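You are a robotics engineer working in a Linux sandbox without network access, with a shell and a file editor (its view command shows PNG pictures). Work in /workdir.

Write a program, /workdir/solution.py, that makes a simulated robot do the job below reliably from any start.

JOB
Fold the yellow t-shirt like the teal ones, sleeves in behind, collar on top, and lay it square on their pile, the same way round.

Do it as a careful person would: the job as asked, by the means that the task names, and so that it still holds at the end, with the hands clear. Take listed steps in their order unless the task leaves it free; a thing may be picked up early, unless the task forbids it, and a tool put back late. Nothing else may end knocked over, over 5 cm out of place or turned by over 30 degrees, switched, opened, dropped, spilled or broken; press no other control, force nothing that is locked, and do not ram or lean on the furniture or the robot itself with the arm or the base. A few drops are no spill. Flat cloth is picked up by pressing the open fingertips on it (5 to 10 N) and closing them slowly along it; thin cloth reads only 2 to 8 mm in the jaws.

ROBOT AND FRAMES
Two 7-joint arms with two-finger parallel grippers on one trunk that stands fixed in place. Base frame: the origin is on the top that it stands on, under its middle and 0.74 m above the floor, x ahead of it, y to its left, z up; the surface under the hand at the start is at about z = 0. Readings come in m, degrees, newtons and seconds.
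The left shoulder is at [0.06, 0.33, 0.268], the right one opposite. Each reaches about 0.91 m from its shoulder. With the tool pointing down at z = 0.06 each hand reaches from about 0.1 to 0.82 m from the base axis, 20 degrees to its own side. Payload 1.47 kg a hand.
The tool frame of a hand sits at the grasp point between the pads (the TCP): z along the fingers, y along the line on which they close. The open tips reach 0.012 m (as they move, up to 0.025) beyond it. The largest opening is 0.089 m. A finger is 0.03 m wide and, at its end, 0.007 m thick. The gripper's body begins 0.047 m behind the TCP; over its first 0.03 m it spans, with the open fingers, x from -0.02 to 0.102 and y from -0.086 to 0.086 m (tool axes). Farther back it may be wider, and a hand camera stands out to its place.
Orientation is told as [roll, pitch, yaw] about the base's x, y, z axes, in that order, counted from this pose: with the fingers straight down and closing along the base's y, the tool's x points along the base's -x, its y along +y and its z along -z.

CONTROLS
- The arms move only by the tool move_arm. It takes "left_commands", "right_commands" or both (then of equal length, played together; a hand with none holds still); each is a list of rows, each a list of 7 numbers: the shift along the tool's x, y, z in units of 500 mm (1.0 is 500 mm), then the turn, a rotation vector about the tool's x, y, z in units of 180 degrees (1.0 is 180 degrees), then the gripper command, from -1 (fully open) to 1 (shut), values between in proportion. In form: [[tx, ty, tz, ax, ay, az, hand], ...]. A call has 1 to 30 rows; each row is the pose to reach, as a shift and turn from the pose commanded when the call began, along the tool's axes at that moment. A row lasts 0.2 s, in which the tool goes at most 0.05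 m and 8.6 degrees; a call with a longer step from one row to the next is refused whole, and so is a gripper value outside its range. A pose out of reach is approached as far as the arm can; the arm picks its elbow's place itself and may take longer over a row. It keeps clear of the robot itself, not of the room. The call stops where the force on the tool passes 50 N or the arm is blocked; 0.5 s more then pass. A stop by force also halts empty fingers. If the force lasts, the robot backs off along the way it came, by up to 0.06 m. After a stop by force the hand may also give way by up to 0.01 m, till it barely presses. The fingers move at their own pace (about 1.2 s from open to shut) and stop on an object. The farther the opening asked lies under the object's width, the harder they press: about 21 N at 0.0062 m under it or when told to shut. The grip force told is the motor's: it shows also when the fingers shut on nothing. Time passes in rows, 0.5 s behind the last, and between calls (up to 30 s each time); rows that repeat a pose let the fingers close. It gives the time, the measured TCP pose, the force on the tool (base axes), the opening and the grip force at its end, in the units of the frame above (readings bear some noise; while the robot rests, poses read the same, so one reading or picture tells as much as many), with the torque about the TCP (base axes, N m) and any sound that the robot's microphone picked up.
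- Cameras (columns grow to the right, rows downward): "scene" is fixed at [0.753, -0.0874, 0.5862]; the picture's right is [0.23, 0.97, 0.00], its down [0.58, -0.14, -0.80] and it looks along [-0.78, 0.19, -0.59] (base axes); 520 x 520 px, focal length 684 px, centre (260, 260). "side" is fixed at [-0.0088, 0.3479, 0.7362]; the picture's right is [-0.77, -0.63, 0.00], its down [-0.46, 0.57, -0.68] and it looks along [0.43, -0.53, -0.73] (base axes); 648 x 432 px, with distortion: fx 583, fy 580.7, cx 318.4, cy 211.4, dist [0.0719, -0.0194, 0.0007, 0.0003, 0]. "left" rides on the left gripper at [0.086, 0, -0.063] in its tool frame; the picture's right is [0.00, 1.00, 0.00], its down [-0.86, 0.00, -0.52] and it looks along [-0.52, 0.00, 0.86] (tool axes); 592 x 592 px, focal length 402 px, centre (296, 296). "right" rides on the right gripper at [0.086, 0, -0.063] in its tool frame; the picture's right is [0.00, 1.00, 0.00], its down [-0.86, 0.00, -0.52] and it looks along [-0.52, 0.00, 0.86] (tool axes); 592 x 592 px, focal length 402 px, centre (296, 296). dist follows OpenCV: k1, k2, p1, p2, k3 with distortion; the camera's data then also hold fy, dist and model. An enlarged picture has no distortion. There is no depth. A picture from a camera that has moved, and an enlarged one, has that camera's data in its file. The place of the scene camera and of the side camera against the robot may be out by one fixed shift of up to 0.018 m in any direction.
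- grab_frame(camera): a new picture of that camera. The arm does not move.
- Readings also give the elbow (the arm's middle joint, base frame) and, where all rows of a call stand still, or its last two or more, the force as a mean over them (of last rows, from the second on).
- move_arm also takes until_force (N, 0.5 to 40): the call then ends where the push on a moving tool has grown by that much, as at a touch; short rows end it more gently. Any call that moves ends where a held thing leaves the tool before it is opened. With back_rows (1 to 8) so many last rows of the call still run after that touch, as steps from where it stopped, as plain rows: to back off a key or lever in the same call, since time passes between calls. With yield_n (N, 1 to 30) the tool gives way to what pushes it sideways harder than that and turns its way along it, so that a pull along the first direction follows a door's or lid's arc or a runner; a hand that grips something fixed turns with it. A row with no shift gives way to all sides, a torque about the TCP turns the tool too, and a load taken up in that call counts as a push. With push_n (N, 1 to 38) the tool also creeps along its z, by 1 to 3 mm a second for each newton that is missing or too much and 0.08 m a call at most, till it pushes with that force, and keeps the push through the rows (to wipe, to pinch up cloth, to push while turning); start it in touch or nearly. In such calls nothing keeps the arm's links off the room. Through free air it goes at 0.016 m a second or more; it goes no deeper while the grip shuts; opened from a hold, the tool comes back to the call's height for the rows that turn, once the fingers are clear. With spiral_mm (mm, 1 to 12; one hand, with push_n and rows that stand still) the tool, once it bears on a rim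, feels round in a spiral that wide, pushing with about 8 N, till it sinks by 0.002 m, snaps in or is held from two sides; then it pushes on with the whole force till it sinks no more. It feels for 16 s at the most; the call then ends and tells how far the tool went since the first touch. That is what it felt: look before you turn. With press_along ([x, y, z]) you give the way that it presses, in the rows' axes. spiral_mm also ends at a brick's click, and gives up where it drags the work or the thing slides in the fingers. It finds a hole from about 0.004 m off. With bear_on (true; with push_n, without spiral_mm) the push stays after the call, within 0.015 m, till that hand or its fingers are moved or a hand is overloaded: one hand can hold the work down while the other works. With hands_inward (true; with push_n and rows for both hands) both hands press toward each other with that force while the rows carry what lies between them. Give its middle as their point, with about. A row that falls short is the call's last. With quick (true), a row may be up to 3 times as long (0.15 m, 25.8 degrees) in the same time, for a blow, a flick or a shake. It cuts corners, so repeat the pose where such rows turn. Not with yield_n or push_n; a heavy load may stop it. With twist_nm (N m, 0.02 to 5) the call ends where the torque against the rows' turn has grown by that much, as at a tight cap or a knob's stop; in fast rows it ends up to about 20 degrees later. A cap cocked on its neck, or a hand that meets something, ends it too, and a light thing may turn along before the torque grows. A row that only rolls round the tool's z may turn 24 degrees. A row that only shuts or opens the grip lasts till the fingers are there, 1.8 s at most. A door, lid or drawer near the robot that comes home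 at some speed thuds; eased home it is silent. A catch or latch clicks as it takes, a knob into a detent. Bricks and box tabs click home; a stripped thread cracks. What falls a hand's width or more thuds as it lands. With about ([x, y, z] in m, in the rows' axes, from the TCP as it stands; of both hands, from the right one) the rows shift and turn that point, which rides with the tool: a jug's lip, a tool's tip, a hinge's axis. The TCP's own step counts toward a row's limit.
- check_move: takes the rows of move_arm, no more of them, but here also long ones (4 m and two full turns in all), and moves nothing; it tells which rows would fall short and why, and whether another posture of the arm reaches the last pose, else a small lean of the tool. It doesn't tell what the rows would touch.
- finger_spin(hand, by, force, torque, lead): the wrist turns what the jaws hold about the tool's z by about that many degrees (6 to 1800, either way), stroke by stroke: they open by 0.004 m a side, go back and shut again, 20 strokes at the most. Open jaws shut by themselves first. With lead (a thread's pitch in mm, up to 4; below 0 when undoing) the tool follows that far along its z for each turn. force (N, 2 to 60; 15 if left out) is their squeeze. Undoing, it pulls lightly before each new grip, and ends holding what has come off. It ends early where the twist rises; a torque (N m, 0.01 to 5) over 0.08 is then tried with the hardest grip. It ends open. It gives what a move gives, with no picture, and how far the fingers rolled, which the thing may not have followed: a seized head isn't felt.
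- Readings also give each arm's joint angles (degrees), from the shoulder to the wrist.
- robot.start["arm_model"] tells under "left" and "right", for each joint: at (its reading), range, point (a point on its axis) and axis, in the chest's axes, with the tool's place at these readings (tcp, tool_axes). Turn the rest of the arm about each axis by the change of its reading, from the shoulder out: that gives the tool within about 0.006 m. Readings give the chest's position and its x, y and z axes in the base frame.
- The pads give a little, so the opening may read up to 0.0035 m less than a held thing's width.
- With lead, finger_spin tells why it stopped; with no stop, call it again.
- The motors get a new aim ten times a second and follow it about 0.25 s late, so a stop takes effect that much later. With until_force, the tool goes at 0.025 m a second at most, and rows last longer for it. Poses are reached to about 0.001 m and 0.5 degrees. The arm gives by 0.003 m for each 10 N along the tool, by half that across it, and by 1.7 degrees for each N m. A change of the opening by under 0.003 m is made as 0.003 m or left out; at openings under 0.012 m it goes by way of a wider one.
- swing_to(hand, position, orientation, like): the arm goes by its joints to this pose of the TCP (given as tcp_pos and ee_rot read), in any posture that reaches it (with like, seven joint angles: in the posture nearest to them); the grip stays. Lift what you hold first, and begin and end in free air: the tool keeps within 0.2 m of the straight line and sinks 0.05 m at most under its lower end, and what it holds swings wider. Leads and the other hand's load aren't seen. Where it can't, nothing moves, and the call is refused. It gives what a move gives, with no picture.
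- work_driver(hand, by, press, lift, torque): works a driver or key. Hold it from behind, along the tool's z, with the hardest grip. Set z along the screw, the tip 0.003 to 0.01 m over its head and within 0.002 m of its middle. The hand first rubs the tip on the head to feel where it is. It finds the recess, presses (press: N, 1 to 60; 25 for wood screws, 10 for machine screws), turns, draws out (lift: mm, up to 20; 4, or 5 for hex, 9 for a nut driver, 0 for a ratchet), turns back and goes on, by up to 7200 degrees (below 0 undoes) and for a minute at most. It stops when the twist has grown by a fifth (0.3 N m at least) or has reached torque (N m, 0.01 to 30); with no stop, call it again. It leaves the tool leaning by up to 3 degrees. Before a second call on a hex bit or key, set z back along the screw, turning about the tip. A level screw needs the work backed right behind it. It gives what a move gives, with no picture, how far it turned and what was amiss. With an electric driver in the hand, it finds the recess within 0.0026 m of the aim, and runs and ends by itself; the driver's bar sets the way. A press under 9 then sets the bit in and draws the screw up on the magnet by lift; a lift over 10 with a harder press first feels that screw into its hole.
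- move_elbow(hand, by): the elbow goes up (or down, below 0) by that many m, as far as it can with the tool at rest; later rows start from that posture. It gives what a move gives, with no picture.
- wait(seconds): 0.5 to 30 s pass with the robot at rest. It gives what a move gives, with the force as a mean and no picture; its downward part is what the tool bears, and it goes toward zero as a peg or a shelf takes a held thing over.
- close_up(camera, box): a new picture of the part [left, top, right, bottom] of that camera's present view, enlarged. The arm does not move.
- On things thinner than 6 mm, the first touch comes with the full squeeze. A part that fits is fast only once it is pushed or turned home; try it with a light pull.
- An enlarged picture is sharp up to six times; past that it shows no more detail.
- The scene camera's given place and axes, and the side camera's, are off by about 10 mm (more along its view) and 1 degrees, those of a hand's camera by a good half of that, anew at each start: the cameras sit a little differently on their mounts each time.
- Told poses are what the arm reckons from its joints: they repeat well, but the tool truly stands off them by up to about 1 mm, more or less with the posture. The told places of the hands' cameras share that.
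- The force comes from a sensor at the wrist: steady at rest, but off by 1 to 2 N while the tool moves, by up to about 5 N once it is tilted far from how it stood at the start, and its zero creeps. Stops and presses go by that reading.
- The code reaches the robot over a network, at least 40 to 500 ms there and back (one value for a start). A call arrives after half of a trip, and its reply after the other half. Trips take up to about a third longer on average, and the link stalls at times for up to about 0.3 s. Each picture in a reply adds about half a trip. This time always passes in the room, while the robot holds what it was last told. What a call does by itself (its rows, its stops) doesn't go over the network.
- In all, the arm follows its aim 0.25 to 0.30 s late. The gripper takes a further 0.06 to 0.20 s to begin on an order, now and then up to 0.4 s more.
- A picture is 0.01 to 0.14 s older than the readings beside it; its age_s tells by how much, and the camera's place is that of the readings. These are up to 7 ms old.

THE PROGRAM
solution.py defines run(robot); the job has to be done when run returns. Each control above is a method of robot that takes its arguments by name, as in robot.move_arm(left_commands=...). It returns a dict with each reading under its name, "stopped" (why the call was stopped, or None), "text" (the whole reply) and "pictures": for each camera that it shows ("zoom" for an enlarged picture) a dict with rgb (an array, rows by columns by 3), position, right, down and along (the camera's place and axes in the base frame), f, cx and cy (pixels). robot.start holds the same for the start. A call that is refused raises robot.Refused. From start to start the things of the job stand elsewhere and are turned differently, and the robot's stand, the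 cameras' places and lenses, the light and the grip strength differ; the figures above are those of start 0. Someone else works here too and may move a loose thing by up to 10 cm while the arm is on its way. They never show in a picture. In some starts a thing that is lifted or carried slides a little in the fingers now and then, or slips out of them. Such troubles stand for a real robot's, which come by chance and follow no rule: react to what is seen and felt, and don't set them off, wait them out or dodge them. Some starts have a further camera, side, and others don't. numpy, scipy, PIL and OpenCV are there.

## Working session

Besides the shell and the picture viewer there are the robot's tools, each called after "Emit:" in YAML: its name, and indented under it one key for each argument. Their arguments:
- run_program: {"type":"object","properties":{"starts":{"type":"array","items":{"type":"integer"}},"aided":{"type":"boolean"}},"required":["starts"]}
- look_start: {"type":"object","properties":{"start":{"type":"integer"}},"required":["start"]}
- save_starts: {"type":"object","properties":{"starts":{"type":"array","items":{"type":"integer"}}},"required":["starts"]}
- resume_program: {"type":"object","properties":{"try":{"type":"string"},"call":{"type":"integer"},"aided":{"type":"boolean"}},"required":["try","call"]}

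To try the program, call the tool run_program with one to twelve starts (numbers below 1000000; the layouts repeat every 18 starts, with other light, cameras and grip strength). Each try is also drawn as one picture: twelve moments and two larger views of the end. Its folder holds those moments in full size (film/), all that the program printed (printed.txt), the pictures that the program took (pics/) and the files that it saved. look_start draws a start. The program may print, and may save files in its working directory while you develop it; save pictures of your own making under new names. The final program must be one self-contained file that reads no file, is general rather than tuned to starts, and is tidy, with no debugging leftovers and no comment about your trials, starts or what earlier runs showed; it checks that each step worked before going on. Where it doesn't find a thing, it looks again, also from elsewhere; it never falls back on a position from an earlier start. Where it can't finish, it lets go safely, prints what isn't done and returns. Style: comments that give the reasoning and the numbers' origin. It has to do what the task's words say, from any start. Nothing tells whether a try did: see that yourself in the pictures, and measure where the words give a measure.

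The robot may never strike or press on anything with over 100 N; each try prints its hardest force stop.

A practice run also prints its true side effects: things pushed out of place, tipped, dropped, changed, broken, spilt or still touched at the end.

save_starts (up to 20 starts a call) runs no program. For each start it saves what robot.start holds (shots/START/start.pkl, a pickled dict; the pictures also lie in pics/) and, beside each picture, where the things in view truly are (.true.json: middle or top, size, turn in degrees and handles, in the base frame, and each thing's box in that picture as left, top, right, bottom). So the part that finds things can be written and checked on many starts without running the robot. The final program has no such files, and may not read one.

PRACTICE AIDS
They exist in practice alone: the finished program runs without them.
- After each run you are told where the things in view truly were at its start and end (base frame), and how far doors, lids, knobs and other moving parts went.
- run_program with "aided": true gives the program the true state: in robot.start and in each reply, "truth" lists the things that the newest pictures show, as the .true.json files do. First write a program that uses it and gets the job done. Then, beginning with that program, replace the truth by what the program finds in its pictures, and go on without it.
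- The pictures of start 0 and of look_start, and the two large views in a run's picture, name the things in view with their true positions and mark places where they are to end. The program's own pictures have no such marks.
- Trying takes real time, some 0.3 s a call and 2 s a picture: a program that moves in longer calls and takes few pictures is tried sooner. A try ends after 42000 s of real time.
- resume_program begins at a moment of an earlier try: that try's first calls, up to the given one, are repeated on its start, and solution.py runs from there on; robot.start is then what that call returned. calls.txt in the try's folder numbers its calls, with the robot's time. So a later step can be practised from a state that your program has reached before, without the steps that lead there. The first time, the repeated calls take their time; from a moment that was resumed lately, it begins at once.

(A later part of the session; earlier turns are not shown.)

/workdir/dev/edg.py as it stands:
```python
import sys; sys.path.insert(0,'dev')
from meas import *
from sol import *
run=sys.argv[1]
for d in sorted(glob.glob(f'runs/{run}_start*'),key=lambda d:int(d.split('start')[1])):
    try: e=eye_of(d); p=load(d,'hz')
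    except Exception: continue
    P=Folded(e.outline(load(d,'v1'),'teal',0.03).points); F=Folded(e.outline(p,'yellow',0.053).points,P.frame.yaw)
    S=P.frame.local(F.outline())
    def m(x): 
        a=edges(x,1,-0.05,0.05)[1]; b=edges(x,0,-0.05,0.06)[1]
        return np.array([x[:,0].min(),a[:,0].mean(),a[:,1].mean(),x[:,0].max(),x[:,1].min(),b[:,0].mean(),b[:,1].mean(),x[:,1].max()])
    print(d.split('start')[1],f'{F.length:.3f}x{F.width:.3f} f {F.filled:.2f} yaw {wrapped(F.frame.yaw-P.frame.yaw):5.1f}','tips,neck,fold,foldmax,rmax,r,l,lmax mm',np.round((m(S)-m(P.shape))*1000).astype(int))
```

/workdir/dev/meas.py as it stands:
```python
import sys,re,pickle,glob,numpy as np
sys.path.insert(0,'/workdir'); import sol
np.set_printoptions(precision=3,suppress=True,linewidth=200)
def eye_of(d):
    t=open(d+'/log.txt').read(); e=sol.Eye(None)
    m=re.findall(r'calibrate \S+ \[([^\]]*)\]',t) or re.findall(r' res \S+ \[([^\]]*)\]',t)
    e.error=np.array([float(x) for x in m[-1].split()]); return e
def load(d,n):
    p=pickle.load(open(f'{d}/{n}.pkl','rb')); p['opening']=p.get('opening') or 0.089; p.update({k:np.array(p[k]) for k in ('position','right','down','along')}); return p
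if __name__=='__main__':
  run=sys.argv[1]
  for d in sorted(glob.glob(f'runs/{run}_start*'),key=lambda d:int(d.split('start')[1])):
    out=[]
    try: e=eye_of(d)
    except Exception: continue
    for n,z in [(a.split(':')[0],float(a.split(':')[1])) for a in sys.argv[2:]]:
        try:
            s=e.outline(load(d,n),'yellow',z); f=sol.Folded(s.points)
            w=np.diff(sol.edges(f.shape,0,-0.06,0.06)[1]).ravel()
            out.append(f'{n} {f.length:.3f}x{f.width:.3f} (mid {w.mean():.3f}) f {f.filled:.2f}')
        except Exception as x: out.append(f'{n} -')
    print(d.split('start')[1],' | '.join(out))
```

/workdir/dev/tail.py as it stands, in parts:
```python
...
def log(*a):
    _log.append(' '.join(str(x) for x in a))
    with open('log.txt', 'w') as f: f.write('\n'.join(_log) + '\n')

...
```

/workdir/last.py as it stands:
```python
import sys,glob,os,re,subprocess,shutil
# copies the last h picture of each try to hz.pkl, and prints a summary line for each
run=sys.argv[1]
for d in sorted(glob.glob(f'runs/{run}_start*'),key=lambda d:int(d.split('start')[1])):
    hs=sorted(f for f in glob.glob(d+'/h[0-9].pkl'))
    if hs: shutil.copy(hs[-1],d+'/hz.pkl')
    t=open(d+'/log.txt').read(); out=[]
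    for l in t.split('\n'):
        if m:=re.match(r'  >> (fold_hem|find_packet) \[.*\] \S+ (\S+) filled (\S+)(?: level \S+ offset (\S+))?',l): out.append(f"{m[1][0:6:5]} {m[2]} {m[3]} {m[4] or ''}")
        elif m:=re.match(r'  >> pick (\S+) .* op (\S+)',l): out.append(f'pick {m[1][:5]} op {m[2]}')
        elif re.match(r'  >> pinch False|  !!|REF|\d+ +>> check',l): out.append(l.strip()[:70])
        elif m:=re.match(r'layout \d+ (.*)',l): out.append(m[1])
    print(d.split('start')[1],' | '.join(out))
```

Emit:
run_program:
  starts: [49,67,36,39,41,43,44,45,50,51,53,38]

```text
start 49: the program ran to its end; ended at 137 s after 71 calls; force stops 0; side effects: none; picture: runs/011_start49/film.png
truly, at the start (base frame, m): yellow t-shirt middle [0.255, 0.021, 0.002], its own corners (two of the hem, then the upper outer ends) [[0.417, 0.217, 0.002], [0.491, -0.075, 0.003], [0.213, -0.227, 0.003], [0.101, 0.219, 0.003]], the middle of its top edge [0.081, -0.023, 0.002], 100% lying open; folded teal t-shirt middle [0.326, -0.374, 0.03], turned 67.0 degrees; folded teal t-shirt middle [0.323, -0.376, 0.01], turned 64.0 degrees; shelf pin box middle [0.39, 0.505, 0.009], turned 174.0 degrees
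truly, at the end (base frame, m): yellow t-shirt middle [0.332, -0.381, 0.054], its own corners (two of the hem, then the upper outer ends) [[0.227, -0.367, 0.052], [0.258, -0.31, 0.051], [0.308, -0.41, 0.049], [0.344, -0.342, 0.053]], the middle of its top edge [0.238, -0.339, 0.064], 26% lying open; folded teal t-shirt middle [0.327, -0.375, 0.03], turned 67.0 degrees; folded teal t-shirt middle [0.324, -0.377, 0.01], turned 64.0 degrees; shelf pin box middle [0.39, 0.505, 0.009], turned 174.0 degrees; wax tin middle [0.25, 0.57, 0.009], turned 78.0 degrees; brown mailer left inner wall middle [0.395, 0.601, 0.002], turned to 0.0 degrees (shut 90.0, open 0.0); brown mailer left wall top middle [0.395, 0.635, 0.002], turned to 0.0 degrees (shut 90.0, open 0.0); brown mailer left outer wall middle [0.395, 0.67, 0.002], turned to -0.0 degrees (shut 90.0, open 0.0); brown mailer left back ear middle [0.306, 0.679, 0.002], turned to 0.0 degrees (shut 90.0, open 0.0); brown mailer left front ear middle [0.484, 0.679, 0.002], turned to -0.0 degrees (shut 90.0, open 0.0); brown mailer left lid wing middle [0.215, 0.69, 0.002], turned to 0.0 degrees (shut 90.0, open 0.0)
truly, parts that move: brown mailer left inner wall turns from 90 (shut) to 0 (open) degrees: 0 at the start, 0 to 0 on the way, 0 at the end; brown mailer left wall top turns from 90 (shut) to 0 (open) degrees: 0 at the start, 0 to 0 on the way, 0 at the end; brown mailer left outer wall turns from 90 (shut) to 0 (open) degrees: -0 at the start, -0 to -0 on the way, -0 at the end; brown mailer left back ear turns from 90 (shut) to 0 (open) degrees: 0 at the start, 0 to 0 on the way, 0 at the end; brown mailer left front ear turns from 90 (shut) to 0 (open) degrees: -0 at the start, -0 to -0 on the way, -0 at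 the end; brown mailer left lid wing turns from 90 (shut) to 0 (open) degrees: 0 at the start, 0 to 0 on the way, 0 at the end
Done: the shirt is folded and lies square on the pile.

start 67: the program ran to its end; ended at 142 s after 71 calls; force stops 0; side effects: none; picture: runs/011_start67/film.png
truly, at the start (base frame, m): yellow t-shirt middle [0.255, 0.021, 0.002], its own corners (two of the hem, then the upper outer ends) [[0.417, 0.217, 0.002], [0.491, -0.075, 0.003], [0.213, -0.227, 0.003], [0.101, 0.219, 0.003]], the middle of its top edge [0.081, -0.023, 0.002], 100% lying open; folded teal t-shirt middle [0.326, -0.374, 0.03], turned 67.0 degrees; folded teal t-shirt middle [0.323, -0.376, 0.01], turned 64.0 degrees; shelf pin box middle [0.39, 0.505, 0.009], turned 174.0 degrees
truly, at the end (base frame, m): yellow t-shirt middle [0.333, -0.378, 0.054], its own corners (two of the hem, then the upper outer ends) [[0.229, -0.373, 0.049], [0.256, -0.308, 0.05], [0.305, -0.409, 0.049], [0.343, -0.335, 0.055]], the middle of its top edge [0.242, -0.332, 0.06], 26% lying open; folded teal t-shirt middle [0.326, -0.374, 0.03], turned 67.0 degrees; folded teal t-shirt middle [0.323, -0.376, 0.01], turned 64.0 degrees; shelf pin box middle [0.39, 0.505, 0.009], turned 174.0 degrees; wax tin middle [0.25, 0.57, 0.009], turned 78.0 degrees; brown mailer left inner wall middle [0.395, 0.601, 0.002], turned to 0.0 degrees (shut 90.0, open 0.0); brown mailer left wall top middle [0.395, 0.635, 0.002], turned to 0.0 degrees (shut 90.0, open 0.0); brown mailer left outer wall middle [0.395, 0.67, 0.002], turned to -0.0 degrees (shut 90.0, open 0.0); brown mailer left back ear middle [0.306, 0.679, 0.002], turned to 0.0 degrees (shut 90.0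, open 0.0); brown mailer left front ear middle [0.484, 0.679, 0.002], turned to -0.0 degrees (shut 90.0, open 0.0); brown mailer left lid wing middle [0.215, 0.69, 0.002], turned to 0.0 degrees (shut 90.0, open 0.0)
truly, parts that move: brown mailer left inner wall turns from 90 (shut) to 0 (open) degrees: 0 at the start, 0 to 0 on the way, 0 at the end; brown mailer left wall top turns from 90 (shut) to 0 (open) degrees: 0 at the start, 0 to 0 on the way, 0 at the end; brown mailer left outer wall turns from 90 (shut) to 0 (open) degrees: -0 at the start, -0 to -0 on the way, -0 at the end; brown mailer left back ear turns from 90 (shut) to 0 (open) degrees: 0 at the start, 0 to 0 on the way, 0 at the end; brown mailer left front ear turns from 90 (shut) to 0 (open) degrees: -0 at the start, -0 to -0 on the way, -0 at the end; brown mailer left lid wing turns from 90 (shut) to 0 (open) degrees: 0 at the start, 0 to 0 on the way, 0 at the end
Done: the shirt is folded and lies square on the pile.

start 36: the program ran to its end; ended at 156 s after 71 calls; force stops 0; side effects: none; picture: runs/011_start36/film.png
truly, at the start (base frame, m): yellow t-shirt middle [0.278, 0.023, 0.002], its own corners (two of the hem, then the upper outer ends) [[0.452, 0.209, 0.002], [0.507, -0.087, 0.003], [0.221, -0.222, 0.003], [0.137, 0.231, 0.003]], the middle of its top edge [0.101, -0.01, 0.002], 100% lying open; folded teal t-shirt middle [0.425, -0.344, 0.03], turned 94.0 degrees; folded teal t-shirt middle [0.42, -0.35, 0.01], turned 91.0 degrees; shelf pin box middle [0.39, 0.505, 0.009], turned 174.0 degrees
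truly, at the end (base frame, m): yellow t-shirt middle [0.437, -0.348, 0.054], its own corners (two of the hem, then the upper outer ends) [[0.332, -0.4, 0.05], [0.364, -0.316, 0.056], [0.419, -0.389, 0.049], [0.421, -0.313, 0.055]], the middle of its top edge [0.337, -0.35, 0.047], 27% lying open; folded teal t-shirt middle [0.426, -0.344, 0.03], turned 94.0 degrees; folded teal t-shirt middle [0.42, -0.35, 0.01], turned 91.0 degrees; shelf pin box middle [0.39, 0.505, 0.009], turned 174.0 degrees; wax tin middle [0.25, 0.57, 0.009], turned 78.0 degrees; brown mailer left inner wall middle [0.395, 0.601, 0.002], turned to 0.0 degrees (shut 90.0, open 0.0); brown mailer left wall top middle [0.395, 0.635, 0.002], turned to 0.0 degrees (shut 90.0, open 0.0); brown mailer left outer wall middle [0.395, 0.67, 0.002], turned to -0.0 degrees (shut 90.0, open 0.0); brown mailer left back ear middle [0.306, 0.679, 0.002], turned to 0.0 degrees (shut 90.0, open 0.0); brown mailer left front ear middle [0.484, 0.679, 0.002], turned to -0.0 degrees (shut 90.0, open 0.0); brown mailer left lid wing middle [0.215, 0.69, 0.002], turned to 0.0 degrees (shut 90.0, open 0.0)
truly, parts that move: brown mailer left inner wall turns from 90 (shut) to 0 (open) degrees: 0 at the start, 0 to 0 on the way, 0 at the end; brown mailer left wall top turns from 90 (shut) to 0 (open) degrees: 0 at the start, 0 to 0 on the way, 0 at the end; brown mailer left outer wall turns from 90 (shut) to 0 (open) degrees: -0 at the start, -0 to -0 on the way, -0 at the end; brown mailer left back ear turns from 90 (shut) to 0 (open) degrees: 0 at the start, 0 to 0 on the way, 0 at the end; brown mailer left front ear turns from 90 (shut) to 0 (open) degrees: -0 at the start, -0 to -0 on the way, -0 at the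 end; brown mailer left lid wing turns from 90 (shut) to 0 (open) degrees: 0 at the start, 0 to 0 on the way, 0 at the end
Done: the shirt is folded and lies square on the pile.

start 39: the program ran to its end; ended at 152 s after 71 calls; force stops 0; side effects: none; picture: runs/011_start39/film.png
truly, at the start (base frame, m): yellow t-shirt middle [0.27, 0.044, 0.002], its own corners (two of the hem, then the upper outer ends) [[0.459, 0.215, 0.002], [0.489, -0.085, 0.003], [0.193, -0.195, 0.003], [0.146, 0.263, 0.003]], the middle of its top edge [0.091, 0.026, 0.002], 100% lying open; folded teal t-shirt middle [0.391, -0.335, 0.03], turned 85.0 degrees; folded teal t-shirt middle [0.386, -0.34, 0.01], turned 83.0 degrees
truly, at the end (base frame, m): yellow t-shirt middle [0.397, -0.335, 0.053], its own corners (two of the hem, then the upper outer ends) [[0.281, -0.367, 0.049], [0.322, -0.29, 0.045], [0.382, -0.374, 0.049], [0.389, -0.291, 0.06]], the middle of its top edge [0.298, -0.315, 0.053], 26% lying open; folded teal t-shirt middle [0.392, -0.335, 0.03], turned 85.0 degrees; folded teal t-shirt middle [0.386, -0.34, 0.01], turned 83.0 degrees; shelf pin box middle [0.39, 0.505, 0.009], turned 174.0 degrees; wax tin middle [0.25, 0.57, 0.009], turned 78.0 degrees; brown mailer left inner wall middle [0.395, 0.601, 0.002], turned to 0.0 degrees (shut 90.0, open 0.0); brown mailer left wall top middle [0.395, 0.635, 0.002], turned to 0.0 degrees (shut 90.0, open 0.0); brown mailer left outer wall middle [0.395, 0.67, 0.002], turned to -0.0 degrees (shut 90.0, open 0.0); brown mailer left back ear middle [0.306, 0.679, 0.002], turned to 0.0 degrees (shut 90.0, open 0.0); brown mailer left front ear middle [0.484, 0.679, 0.002], turned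 to -0.0 degrees (shut 90.0, open 0.0); brown mailer left lid wing middle [0.215, 0.69, 0.002], turned to 0.0 degrees (shut 90.0, open 0.0)
truly, parts that move: brown mailer left inner wall turns from 90 (shut) to 0 (open) degrees: 0 at the start, 0 to 0 on the way, 0 at the end; brown mailer left wall top turns from 90 (shut) to 0 (open) degrees: 0 at the start, 0 to 0 on the way, 0 at the end; brown mailer left outer wall turns from 90 (shut) to 0 (open) degrees: -0 at the start, -0 to -0 on the way, -0 at the end; brown mailer left back ear turns from 90 (shut) to 0 (open) degrees: 0 at the start, 0 to 0 on the way, 0 at the end; brown mailer left front ear turns from 90 (shut) to 0 (open) degrees: -0 at the start, -0 to -0 on the way, -0 at the end; brown mailer left lid wing turns from 90 (shut) to 0 (open) degrees: 0 at the start, 0 to 0 on the way, 0 at the end
Done: the shirt is folded and lies square on the pile.

start 41: the program ran to its end; ended at 156 s after 68 calls; force stops 0; side effects: none; picture: runs/011_start41/film.png
truly, at the start (base frame, m): yellow t-shirt middle [0.273, 0.026, 0.002], its own corners (two of the hem, then the upper outer ends) [[0.49, 0.16, 0.002], [0.465, -0.14, 0.003], [0.154, -0.195, 0.003], [0.191, 0.264, 0.003]], the middle of its top edge [0.094, 0.041, 0.002], 100% lying open; folded teal t-shirt middle [0.292, -0.365, 0.03], turned 118.0 degrees; folded teal t-shirt middle [0.291, -0.373, 0.01], turned 115.0 degrees
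truly, at the end (base frame, m): yellow t-shirt middle [0.306, -0.362, 0.054], its own corners (two of the hem, then the upper outer ends) [[0.244, -0.456, 0.051], [0.23, -0.377, 0.052], [0.309, -0.409, 0.056], [0.272, -0.339, 0.055]], the middle of its top edge [0.222, -0.409, 0.042], 27% lying open; folded teal t-shirt middle [0.292, -0.365, 0.03], turned 118.0 degrees; folded teal t-shirt middle [0.291, -0.373, 0.01], turned 115.0 degrees; shelf pin box middle [0.39, 0.505, 0.009], turned 174.0 degrees
Done: the shirt is folded and lies square on the pile.

start 43: the program ran to its end; ended at 136 s after 71 calls; force stops 0; side effects: none; picture: runs/011_start43/film.png
truly, at the start (base frame, m): yellow t-shirt middle [0.373, 0.031, 0.002], its own corners (two of the hem, then the upper outer ends) [[0.571, 0.191, 0.002], [0.585, -0.11, 0.003], [0.283, -0.204, 0.003], [0.261, 0.256, 0.003]], the middle of its top edge [0.193, 0.022, 0.002], 100% lying open; folded teal t-shirt middle [0.376, -0.371, 0.03], turned 109.0 degrees; folded teal t-shirt middle [0.373, -0.382, 0.01], turned 107.0 degrees; shelf pin box middle [0.44, 0.505, 0.009], turned 174.0 degrees; brown mailer left inner wall middle [0.445, 0.601, 0.002], turned to 0.0 degrees (shut 90.0, open 0.0); brown mailer left wall top middle [0.445, 0.635, 0.002], turned to 0.0 degrees (shut 90.0, open 0.0)
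truly, at the end (base frame, m): yellow t-shirt middle [0.384, -0.369, 0.054], its own corners (two of the hem, then the upper outer ends) [[0.289, -0.441, 0.055], [0.285, -0.363, 0.05], [0.38, -0.411, 0.052], [0.361, -0.339, 0.054]], the middle of its top edge [0.287, -0.397, 0.062], 26% lying open; folded teal t-shirt middle [0.376, -0.371, 0.03], turned 109.0 degrees; folded teal t-shirt middle [0.373, -0.382, 0.01], turned 107.0 degrees; shelf pin box middle [0.44, 0.505, 0.009], turned 174.0 degrees; wax tin middle [0.3, 0.57, 0.009], turned 78.0 degrees; brown mailer left inner wall middle [0.445, 0.601, 0.002], turned to 0.0 degrees (shut 90.0, open 0.0); brown mailer left wall top middle [0.445, 0.635, 0.002], turned to 0.0 degrees (shut 90.0, open 0.0); brown mailer left outer wall middle [0.445, 0.67, 0.002], turned to -0.0 degrees (shut 90.0, open 0.0); brown mailer left back ear middle [0.356, 0.679, 0.002], turned to 0.0 degrees (shut 90.0, open 0.0); brown mailer left lid wing middle [0.265, 0.69, 0.002], turned to 0.0 degrees (shut 90.0, open 0.0)
truly, parts that move: brown mailer left inner wall turns from 90 (shut) to 0 (open) degrees: 0 at the start, 0 to 0 on the way, 0 at the end; brown mailer left wall top turns from 90 (shut) to 0 (open) degrees: 0 at the start, 0 to 0 on the way, 0 at the end; brown mailer left outer wall turns from 90 (shut) to 0 (open) degrees: -0 at the start, -0 to -0 on the way, -0 at the end; brown mailer left back ear turns from 90 (shut) to 0 (open) degrees: 0 at the start, 0 to 0 on the way, 0 at the end; brown mailer left lid wing turns from 90 (shut) to 0 (open) degrees: 0 at the start, 0 to 0 on the way, 0 at the end
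Done: the shirt is folded and lies square on the pile.

start 44: the program ran to its end; ended at 135 s after 71 calls; force stops 0; side effects: none; picture: runs/011_start44/film.png
truly, at the start (base frame, m): yellow t-shirt middle [0.34, 0.057, 0.002], its own corners (two of the hem, then the upper outer ends) [[0.552, 0.199, 0.002], [0.538, -0.102, 0.003], [0.229, -0.168, 0.003], [0.249, 0.292, 0.003]], the middle of its top edge [0.16, 0.065, 0.002], 100% lying open; folded teal t-shirt middle [0.438, -0.37, 0.03], turned 99.0 degrees; folded teal t-shirt middle [0.433, -0.379, 0.01], turned 96.0 degrees; shelf pin box middle [0.44, 0.505, 0.009], turned 174.0 degrees
truly, at the end (base frame, m): yellow t-shirt middle [0.452, -0.367, 0.054], its own corners (two of the hem, then the upper outer ends) [[0.36, -0.424, 0.045], [0.365, -0.344, 0.042], [0.445, -0.403, 0.048], [0.433, -0.332, 0.056]], the middle of its top edge [0.35, -0.376, 0.046], 27% lying open; folded teal t-shirt middle [0.439, -0.37, 0.03], turned 99.0 degrees; shelf pin box middle [0.44, 0.505, 0.009], turned 174.0 degrees; wax tin middle [0.3, 0.57, 0.009], turned 78.0 degrees; brown mailer left inner wall middle [0.445, 0.601, 0.002], turned to 0.0 degrees (shut 90.0, open 0.0); brown mailer left wall top middle [0.445, 0.635, 0.002], turned to 0.0 degrees (shut 90.0, open 0.0); brown mailer left outer wall middle [0.445, 0.67, 0.002], turned to -0.0 degrees (shut 90.0, open 0.0); brown mailer left back ear middle [0.356, 0.679, 0.002], turned to 0.0 degrees (shut 90.0, open 0.0); brown mailer left lid wing middle [0.265, 0.69, 0.002], turned to 0.0 degrees (shut 90.0, open 0.0); brown mailer left front ear middle [0.534, 0.679, 0.002], turned to -0.0 degrees (shut 90.0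, open 0.0)
truly, parts that move: brown mailer left inner wall turns from 90 (shut) to 0 (open) degrees: 0 at the start, 0 to 0 on the way, 0 at the end; brown mailer left wall top turns from 90 (shut) to 0 (open) degrees: 0 at the start, 0 to 0 on the way, 0 at the end; brown mailer left outer wall turns from 90 (shut) to 0 (open) degrees: -0 at the start, -0 to -0 on the way, -0 at the end; brown mailer left back ear turns from 90 (shut) to 0 (open) degrees: 0 at the start, 0 to 0 on the way, 0 at the end; brown mailer left lid wing turns from 90 (shut) to 0 (open) degrees: 0 at the start, 0 to 0 on the way, 0 at the end; brown mailer left front ear turns from 90 (shut) to 0 (open) degrees: -0 at the start, -0 to -0 on the way, -0 at the end
Done: the shirt is folded and lies square on the pile.

start 45: the program ran to its end; ended at 131 s after 68 calls; force stops 0; side effects: none; picture: runs/011_start45/film.png
truly, at the start (base frame, m): yellow t-shirt middle [0.285, 0.018, 0.002], its own corners (two of the hem, then the upper outer ends) [[0.482, 0.179, 0.002], [0.498, -0.122, 0.003], [0.196, -0.217, 0.003], [0.172, 0.242, 0.003]], the middle of its top edge [0.105, 0.008, 0.002], 100% lying open; folded teal t-shirt middle [0.276, -0.391, 0.03], turned 80.0 degrees; folded teal t-shirt middle [0.271, -0.395, 0.01], turned 77.0 degrees
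truly, at the end (base frame, m): yellow t-shirt middle [0.291, -0.395, 0.055], its own corners (two of the hem, then the upper outer ends) [[0.191, -0.416, 0.042], [0.217, -0.349, 0.059], [0.267, -0.437, 0.051], [0.285, -0.354, 0.053]], the middle of its top edge [0.197, -0.375, 0.048], 26% lying open; folded teal t-shirt middle [0.275, -0.391, 0.03], turned 80.0 degrees; folded teal t-shirt middle [0.271, -0.395, 0.01], turned 77.0 degrees
truly, parts that move: brown mailer left inner wall turns from 90 (shut) to 0 (open) degrees: 0 at the start, 0 to 0 on the way, 0 at the end; brown mailer left wall top turns from 90 (shut) to 0 (open) degrees: 0 at the start, 0 to 0 on the way, 0 at the end; brown mailer left outer wall turns from 90 (shut) to 0 (open) degrees: -0 at the start, -0 to -0 on the way, -0 at the end; brown mailer left front ear turns from 90 (shut) to 0 (open) degrees: -0 at the start, -0 to -0 on the way, -0 at the end
Done: the shirt is folded and lies square on the pile.

start 50: the program ran to its end; ended at 151 s after 71 calls; force stops 0; side effects: none; picture: runs/011_start50/film.png
truly, at the start (base frame, m): yellow t-shirt middle [0.276, 0.04, 0.002], its own corners (two of the hem, then the upper outer ends) [[0.485, 0.186, 0.002], [0.478, -0.115, 0.003], [0.17, -0.188, 0.003], [0.18, 0.273, 0.003]], the middle of its top edge [0.096, 0.044, 0.002], 100% lying open; folded teal t-shirt middle [0.383, -0.359, 0.03], turned 96.0 degrees; folded teal t-shirt middle [0.378, -0.367, 0.01], turned 93.0 degrees
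truly, at the end (base frame, m): yellow t-shirt middle [0.398, -0.359, 0.054], its own corners (two of the hem, then the upper outer ends) [[0.307, -0.406, 0.046], [0.306, -0.334, 0.05], [0.385, -0.399, 0.052], [0.377, -0.329, 0.055]], the middle of its top edge [0.296, -0.363, 0.047], 26% lying open; folded teal t-shirt middle [0.383, -0.359, 0.03], turned 96.0 degrees; folded teal t-shirt middle [0.378, -0.367, 0.01], turned 93.0 degrees
Done: the shirt is folded and lies square on the pile.

start 51: the program ran to its end; ended at 152 s after 71 calls; force stops 0; side effects: none; picture: runs/011_start51/film.png
truly, at the start (base frame, m): yellow t-shirt middle [0.293, 0.046, 0.002], its own corners (two of the hem, then the upper outer ends) [[0.465, 0.234, 0.002], [0.524, -0.061, 0.003], [0.24, -0.2, 0.003], [0.149, 0.252, 0.003]], the middle of its top edge [0.117, 0.01, 0.002], 100% lying open; folded teal t-shirt middle [0.401, -0.42, 0.03], turned 75.0 degrees; folded teal t-shirt middle [0.397, -0.423, 0.01], turned 72.0 degrees
truly, at the end (base frame, m): yellow t-shirt middle [0.413, -0.427, 0.054], its own corners (two of the hem, then the upper outer ends) [[0.304, -0.442, 0.043], [0.339, -0.353, 0.048], [0.387, -0.451, 0.048], [0.406, -0.384, 0.052]], the middle of its top edge [0.315, -0.399, 0.055], 26% lying open; folded teal t-shirt middle [0.404, -0.421, 0.03], turned 75.0 degrees; folded teal t-shirt middle [0.399, -0.424, 0.01], turned 72.0 degrees
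Done: the shirt is folded and lies square on the pile.

start 53: the program ran to its end; ended at 138 s after 71 calls; force stops 0; side effects: none; picture: runs/011_start53/film.png
truly, at the start (base frame, m): yellow t-shirt middle [0.301, 0.096, 0.002], its own corners (two of the hem, then the upper outer ends) [[0.531, 0.205, 0.002], [0.474, -0.091, 0.003], [0.158, -0.111, 0.003], [0.246, 0.341, 0.003]], the middle of its top edge [0.125, 0.13, 0.002], 100% lying open; folded teal t-shirt middle [0.443, -0.353, 0.03], turned 101.0 degrees; folded teal t-shirt middle [0.439, -0.362, 0.01], turned 98.0 degrees; shelf pin box middle [0.44, 0.555, 0.009], turned 174.0 degrees
truly, at the end (base frame, m): yellow t-shirt middle [0.455, -0.352, 0.053], its own corners (two of the hem, then the upper outer ends) [[0.368, -0.426, 0.042], [0.351, -0.318, 0.051], [0.449, -0.4, 0.051], [0.434, -0.321, 0.055]], the middle of its top edge [0.353, -0.367, 0.043], 27% lying open; folded teal t-shirt middle [0.444, -0.353, 0.03], turned 101.0 degrees; folded teal t-shirt middle [0.439, -0.362, 0.01], turned 98.0 degrees; shelf pin box middle [0.44, 0.555, 0.009], turned 174.0 degrees; wax tin middle [0.3, 0.62, 0.009], turned 78.0 degrees; brown mailer left inner wall middle [0.445, 0.651, 0.002], turned to 0.0 degrees (shut 90.0, open 0.0); brown mailer left wall top middle [0.445, 0.685, 0.002], turned to 0.0 degrees (shut 90.0, open 0.0); brown mailer left outer wall middle [0.445, 0.72, 0.002], turned to -0.0 degrees (shut 90.0, open 0.0); brown mailer left back ear middle [0.356, 0.729, 0.002], turned to 0.0 degrees (shut 90.0, open 0.0)
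truly, parts that move: brown mailer left inner wall turns from 90 (shut) to 0 (open) degrees: 0 at the start, 0 to 0 on the way, 0 at the end; brown mailer left wall top turns from 90 (shut) to 0 (open) degrees: 0 at the start, 0 to 0 on the way, 0 at the end; brown mailer left outer wall turns from 90 (shut) to 0 (open) degrees: -0 at the start, -0 to -0 on the way, -0 at the end; brown mailer left back ear turns from 90 (shut) to 0 (open) degrees: 0 at the start, 0 to 0 on the way, 0 at the end; brown mailer left lid wing turns from 90 (shut) to 0 (open) degrees: 0 at the start, 0 to 0 on the way, 0 at the end
Done: the shirt is folded and lies square on the pile.

start 38: the program ran to its end; ended at 143 s after 71 calls; force stops 0; side effects: none; picture: runs/011_start38/film.png
truly, at the start (base frame, m): yellow t-shirt middle [0.293, -0.067, 0.002], its own corners (two of the hem, then the upper outer ends) [[0.467, 0.119, 0.002], [0.522, -0.177, 0.003], [0.236, -0.312, 0.003], [0.152, 0.141, 0.003]], the middle of its top edge [0.116, -0.1, 0.002], 100% lying open; folded teal t-shirt middle [0.362, -0.463, 0.03], turned 120.0 degrees; folded teal t-shirt middle [0.362, -0.47, 0.01], turned 118.0 degrees
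truly, at the end (base frame, m): yellow t-shirt middle [0.376, -0.46, 0.054], its own corners (two of the hem, then the upper outer ends) [[0.313, -0.534, 0.042], [0.274, -0.483, 0.053], [0.39, -0.505, 0.052], [0.343, -0.428, 0.054]], the middle of its top edge [0.296, -0.513, 0.047], 26% lying open; shelf pin box middle [0.44, 0.405, 0.009], turned 174.0 degrees; folded teal t-shirt middle [0.365, -0.462, 0.03], turned 120.0 degrees; wax tin middle [0.3, 0.47, 0.009], turned 78.0 degrees; folded teal t-shirt middle [0.364, -0.469, 0.01], turned 118.0 degrees
Done: the shirt is folded and lies square on the pile.
```

```bash
cd /workdir; python3 last.py 011; python3 dev/edg.py 011 | sed 's/tips,neck.*mm//'; COLS=6 RES=0.001 python3 stages.py 011 hz
```

```text
36 fh 0.201x0.177 0.87  | pick 0.147 op 0.0084 | fp 0.209x0.168 0.87 0.0111 | fp 0.208x0.166 0.89 0.0105
38 fh 0.191x0.176 0.88  | pick 0.137 op 0.0093 | fp 0.199x0.171 0.85 0.0086 | fp 0.199x0.169 0.89 0.0075
39 fh 0.198x0.178 0.86  | pick 0.142 op 0.0089 | fp 0.204x0.169 0.85 0.0160 | fp 0.204x0.169 0.88 0.0147
41 fh 0.200x0.179 0.88  | pick 0.146 op 0.0083 | fp 0.202x0.169 0.89 0.0054 | fp 0.200x0.169 0.90 0.0041
43 fh 0.193x0.179 0.86  | pick 0.140 op 0.0092 | fp 0.204x0.169 0.84 0.0161 | fp 0.205x0.166 0.87 0.0162
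44 fh 0.197x0.176 0.88  | pick 0.142 op 0.0088 | fp 0.199x0.169 0.89 0.0064 | fp 0.201x0.168 0.91 0.0078
45 fh 0.201x0.181 0.88  | pick 0.148 op 0.0088 | fp 0.208x0.173 0.85 0.0093 | fp 0.203x0.170 0.89 0.0085
49 fh 0.192x0.177 0.90  | pick 0.140 op 0.0088 | fp 0.202x0.172 0.86 0.0111 | fp 0.202x0.167 0.90 0.0084
50 fh 0.201x0.177 0.88  | pick 0.147 op 0.0092 | fp 0.205x0.169 0.88 0.0122 | fp 0.203x0.166 0.91 0.0108
51 fh 0.194x0.182 0.89  | pick 0.143 op 0.0084 | fp 0.205x0.169 0.86 0.0081 | fp 0.202x0.166 0.90 0.0079
53 fh 0.198x0.176 0.89  | pick 0.145 op 0.0084 | fp 0.204x0.168 0.90 0.0084 | fp 0.205x0.168 0.91 0.0071
67 fh 0.193x0.175 0.90  | pick 0.142 op 0.0087 | fp 0.201x0.167 0.87 0.0123 | fp 0.200x0.167 0.89 0.0098
36 0.208x0.166 f 0.89 yaw  -0.3  [-10  -2   7   8  -2  -3  -8  -8]
38 0.199x0.168 f 0.89 yaw   4.7  [-7  3  4  4 -5 -5 -7 -2]
39 0.202x0.167 f 0.88 yaw  -4.7  [-14  -5  -1   0   0   3  -2   0]
41 0.200x0.169 f 0.90 yaw   2.8  [-3  3  5  4 -2 -3 -5 -3]
43 0.205x0.166 f 0.87 yaw  -0.9  [-16  -9  -1   0   1   1  -3  -2]
44 0.200x0.167 f 0.91 yaw  -2.1  [-5 -2  6  7  2  2 -2 -1]
45 0.203x0.169 f 0.89 yaw   1.7  [-2  4  7  8  4  2 -3  0]
49 0.201x0.166 f 0.90 yaw   1.1  [-8 -7  0  1 -1 -2 -7 -6]
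50 0.203x0.166 f 0.91 yaw  -1.8  [-3  2  9 11  3  2 -2 -2]
51 0.201x0.166 f 0.90 yaw   2.9  [-1  0  6  8  3  1 -5 -3]
53 0.205x0.168 f 0.91 yaw  -0.7  [-7 -4  6  6  1 -1 -3 -4]
67 0.200x0.167 f 0.89 yaw   0.5  [-10  -7  -1  -1   4   3  -2  -1]
```

View /workdir/view/a.png

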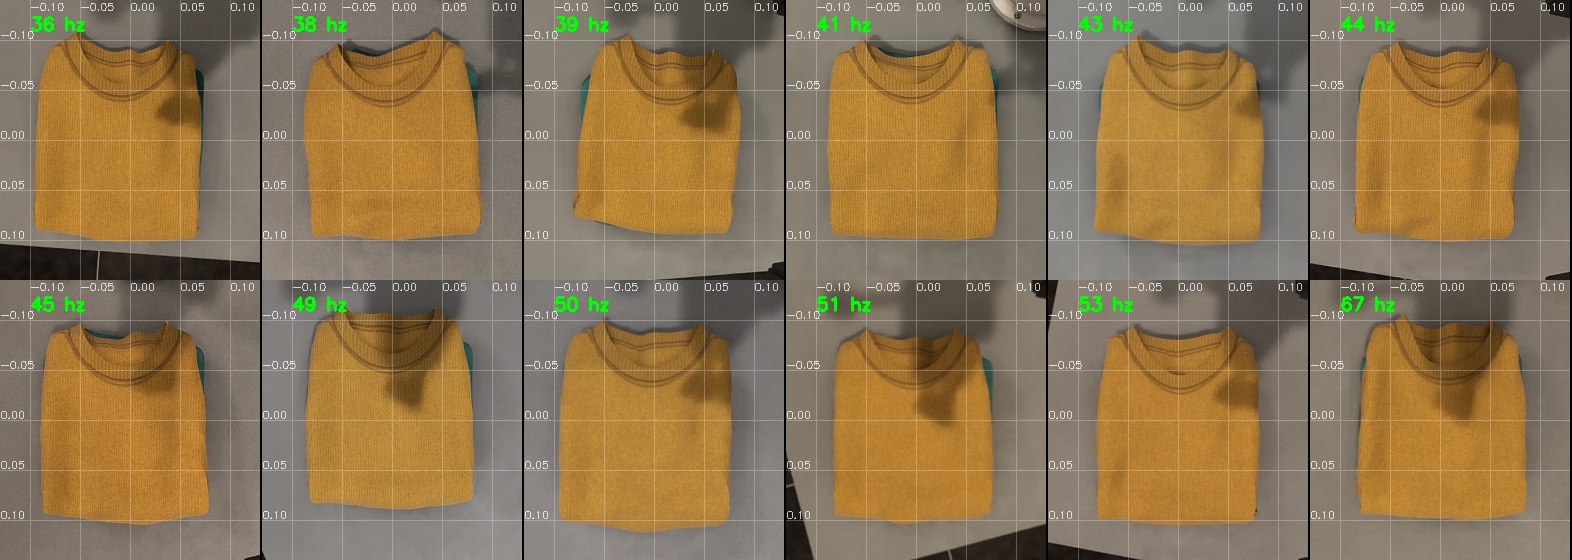

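View /workdir/runs/011_start43/film.png

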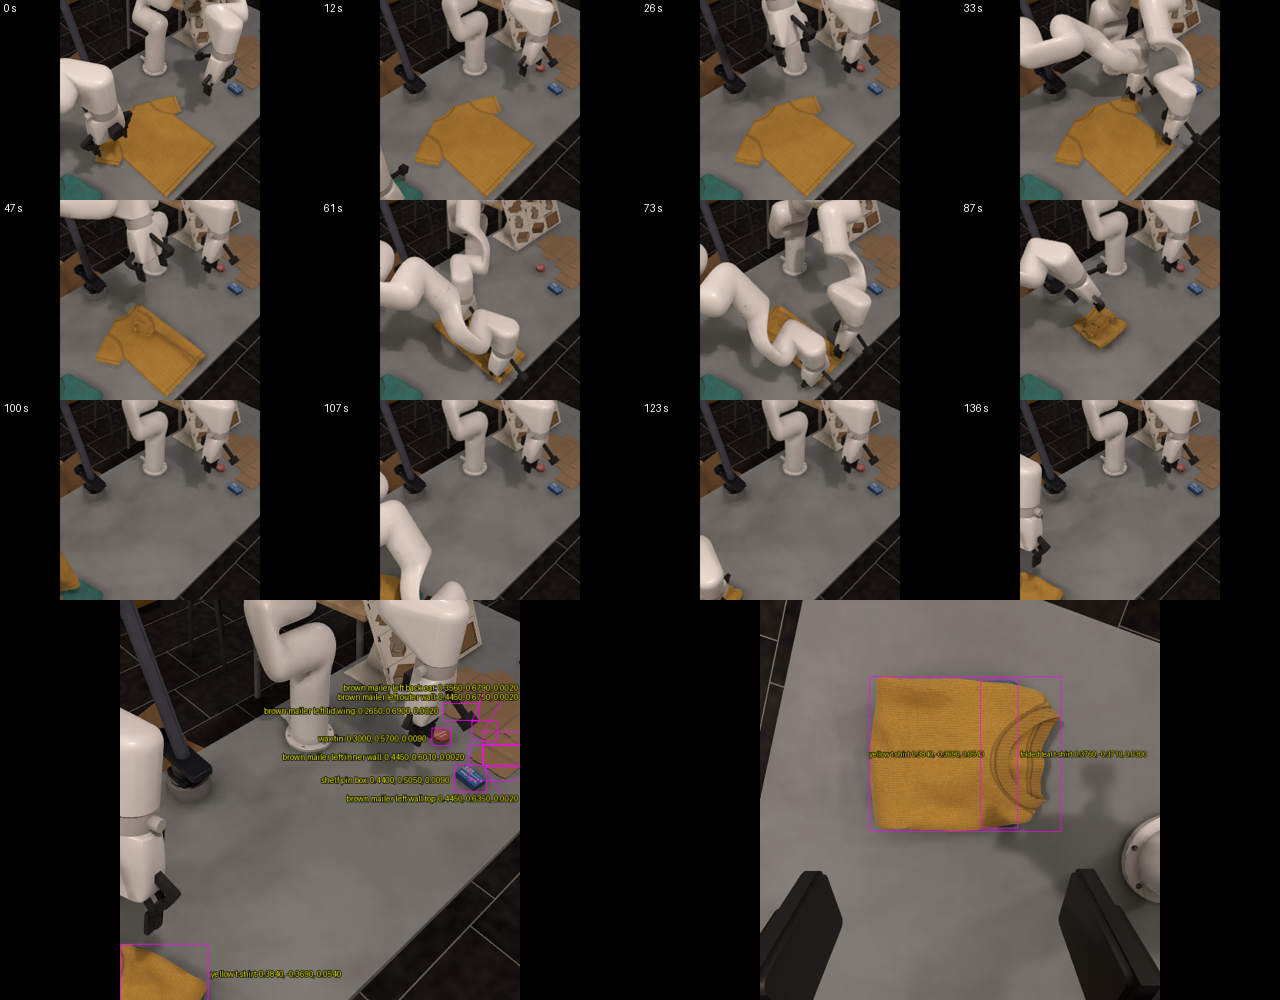

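```bash
cd /workdir; cp sol.py dev/sol_011.py; ls runs/011_start43/film runs/011_start43/pics | head -40; grep -h "heard\|[Ss]ound" runs/011_start*/log.txt | cut -c1-200 | sort | uniq -c | head; python3 - <<'E'
import re,glob,numpy as np
for f in sorted(glob.glob('runs/011_start*/log.txt')):
    t=open(f).read()
    J={h:np.array([eval(m) for m in re.findall(r'^ +%s \[.* j (\[.*\])'%h,t,re.M)]) for h in 'lr'}
    F=max(np.linalg.norm(eval(m)) for m in re.findall(r'F (\[[^\]]*\])',t))
    print(f[9:16],'F %.1f'%F,*[f'{h} j1 {J[h][:,0].min():.0f}..{J[h][:,0].max():.0f} j2 {J[h][:,1].min():.0f} j3 {J[h][:,2].min():.0f}..{J[h][:,2].max():.0f} j4 {J[h][:,3].max():.0f} j7 {J[h][:,6].min():.0f}..{J[h][:,6].max():.0f}' for h in 'lr'], 'mm',max(map(float,re.findall(r'>> mismatch (\S+)',t))), re.findall(r'follow_pile (\w+) n (\d+) rough (\S+)',t)[0])
E
```

```text
runs/011_start43/film:
00_0s.png
01_12s.png
02_26s.png
03_33s.png
04_47s.png
05_61s.png
06_73s.png
07_87s.png
08_100s.png
09_107s.png
10_123s.png
11_136s.png

runs/011_start43/pics:
000_left.json
000_left.png
000_right.json
000_right.png
000_scene.json
000_scene.png
000_side.json
000_side.png
004_right.json
004_right.png
009_right.json
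009_right.png
011_right.json
011_right.png
014_right.json
014_right.png
016_right.json
016_right.png
019_right.json
019_right.png
024_right.json
024_right.png
032_right.json
032_right.png
037_right.json
start36 F 8.5 l j1 -15..66 j2 -40 j3 -36..46 j4 166 j7 -7..84 r j1 -22..102 j2 -46 j3 -73..56 j4 156 j7 -142..121 mm 0.01 ('True', '140', '0.0022')
start38 F 9.2 l j1 0..70 j2 -37 j3 -36..5 j4 152 j7 -1..84 r j1 -15..94 j2 -59 j3 -105..40 j4 165 j7 -156..80 mm 0.004 ('True', '189', '0.0030')
start39 F 8.0 l j1 -10..66 j2 -41 j3 -34..34 j4 169 j7 -5..82 r j1 -21..113 j2 -46 j3 -113..56 j4 156 j7 -141..132 mm 0.003 ('True', '184', '0.0033')
start41 F 9.2 l j1 1..71 j2 -35 j3 -33..6 j4 165 j7 -1..74 r j1 -15..99 j2 -66 j3 -81..52 j4 169 j7 -141..100 mm 0.001 ('True', '181', '0.0032')
start43 F 8.6 l j1 1..60 j2 -33 j3 -26..9 j4 152 j7 -1..69 r j1 -28..66 j2 -41 j3 -36..64 j4 159 j7 -145..96 mm 0.003 ('True', '186', '0.0041')
start44 F 7.3 l j1 -1..61 j2 -33 j3 -26..7 j4 159 j7 -2..67 r j1 -34..72 j2 -37 j3 -37..68 j4 147 j7 -144..110 mm 0.004 ('True', '179', '0.0036')
start45 F 7.8 l j1 2..67 j2 -36 j3 -34..8 j4 165 j7 -0..79 r j1 -18..100 j2 -68 j3 -84..55 j4 171 j7 -144..128 mm 0.007 ('True', '173', '0.0028')
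start49 F 9.5 l j1 -15..68 j2 -46 j3 -39..51 j4 168 j7 -6..89 r j1 -16..111 j2 -56 j3 -92..53 j4 166 j7 -144..143 mm 0.001 ('True', '193', '0.0031')
start50 F 7.6 l j1 -0..69 j2 -36 j3 -33..6 j4 168 j7 -1..76 r j1 -21..113 j2 -45 j3 -114..58 j4 157 j7 -142..121 mm 0.002 ('True', '118', '0.0016')
start51 F 8.0 l j1 -2..62 j2 -35 j3 -33..25 j4 167 j7 -2..83 r j1 -23..76 j2 -41 j3 -40..61 j4 153 j7 -151..123 mm 0.003 ('True', '192', '0.0030')
start53 F 9.2 l j1 -1..47 j2 -38 j3 -25..32 j4 169 j7 -11..75 r j1 -31..116 j2 -53 j3 -105..68 j4 147 j7 -143..122 mm 0.001 ('True', '202', '0.0034')
start67 F 8.8 l j1 -12..67 j2 -44 j3 -39..48 j4 168 j7 -5..88 r j1 -15..102 j2 -54 j3 -96..54 j4 166 j7 -144..140 mm 0.002 ('True', '186', '0.0033')
```

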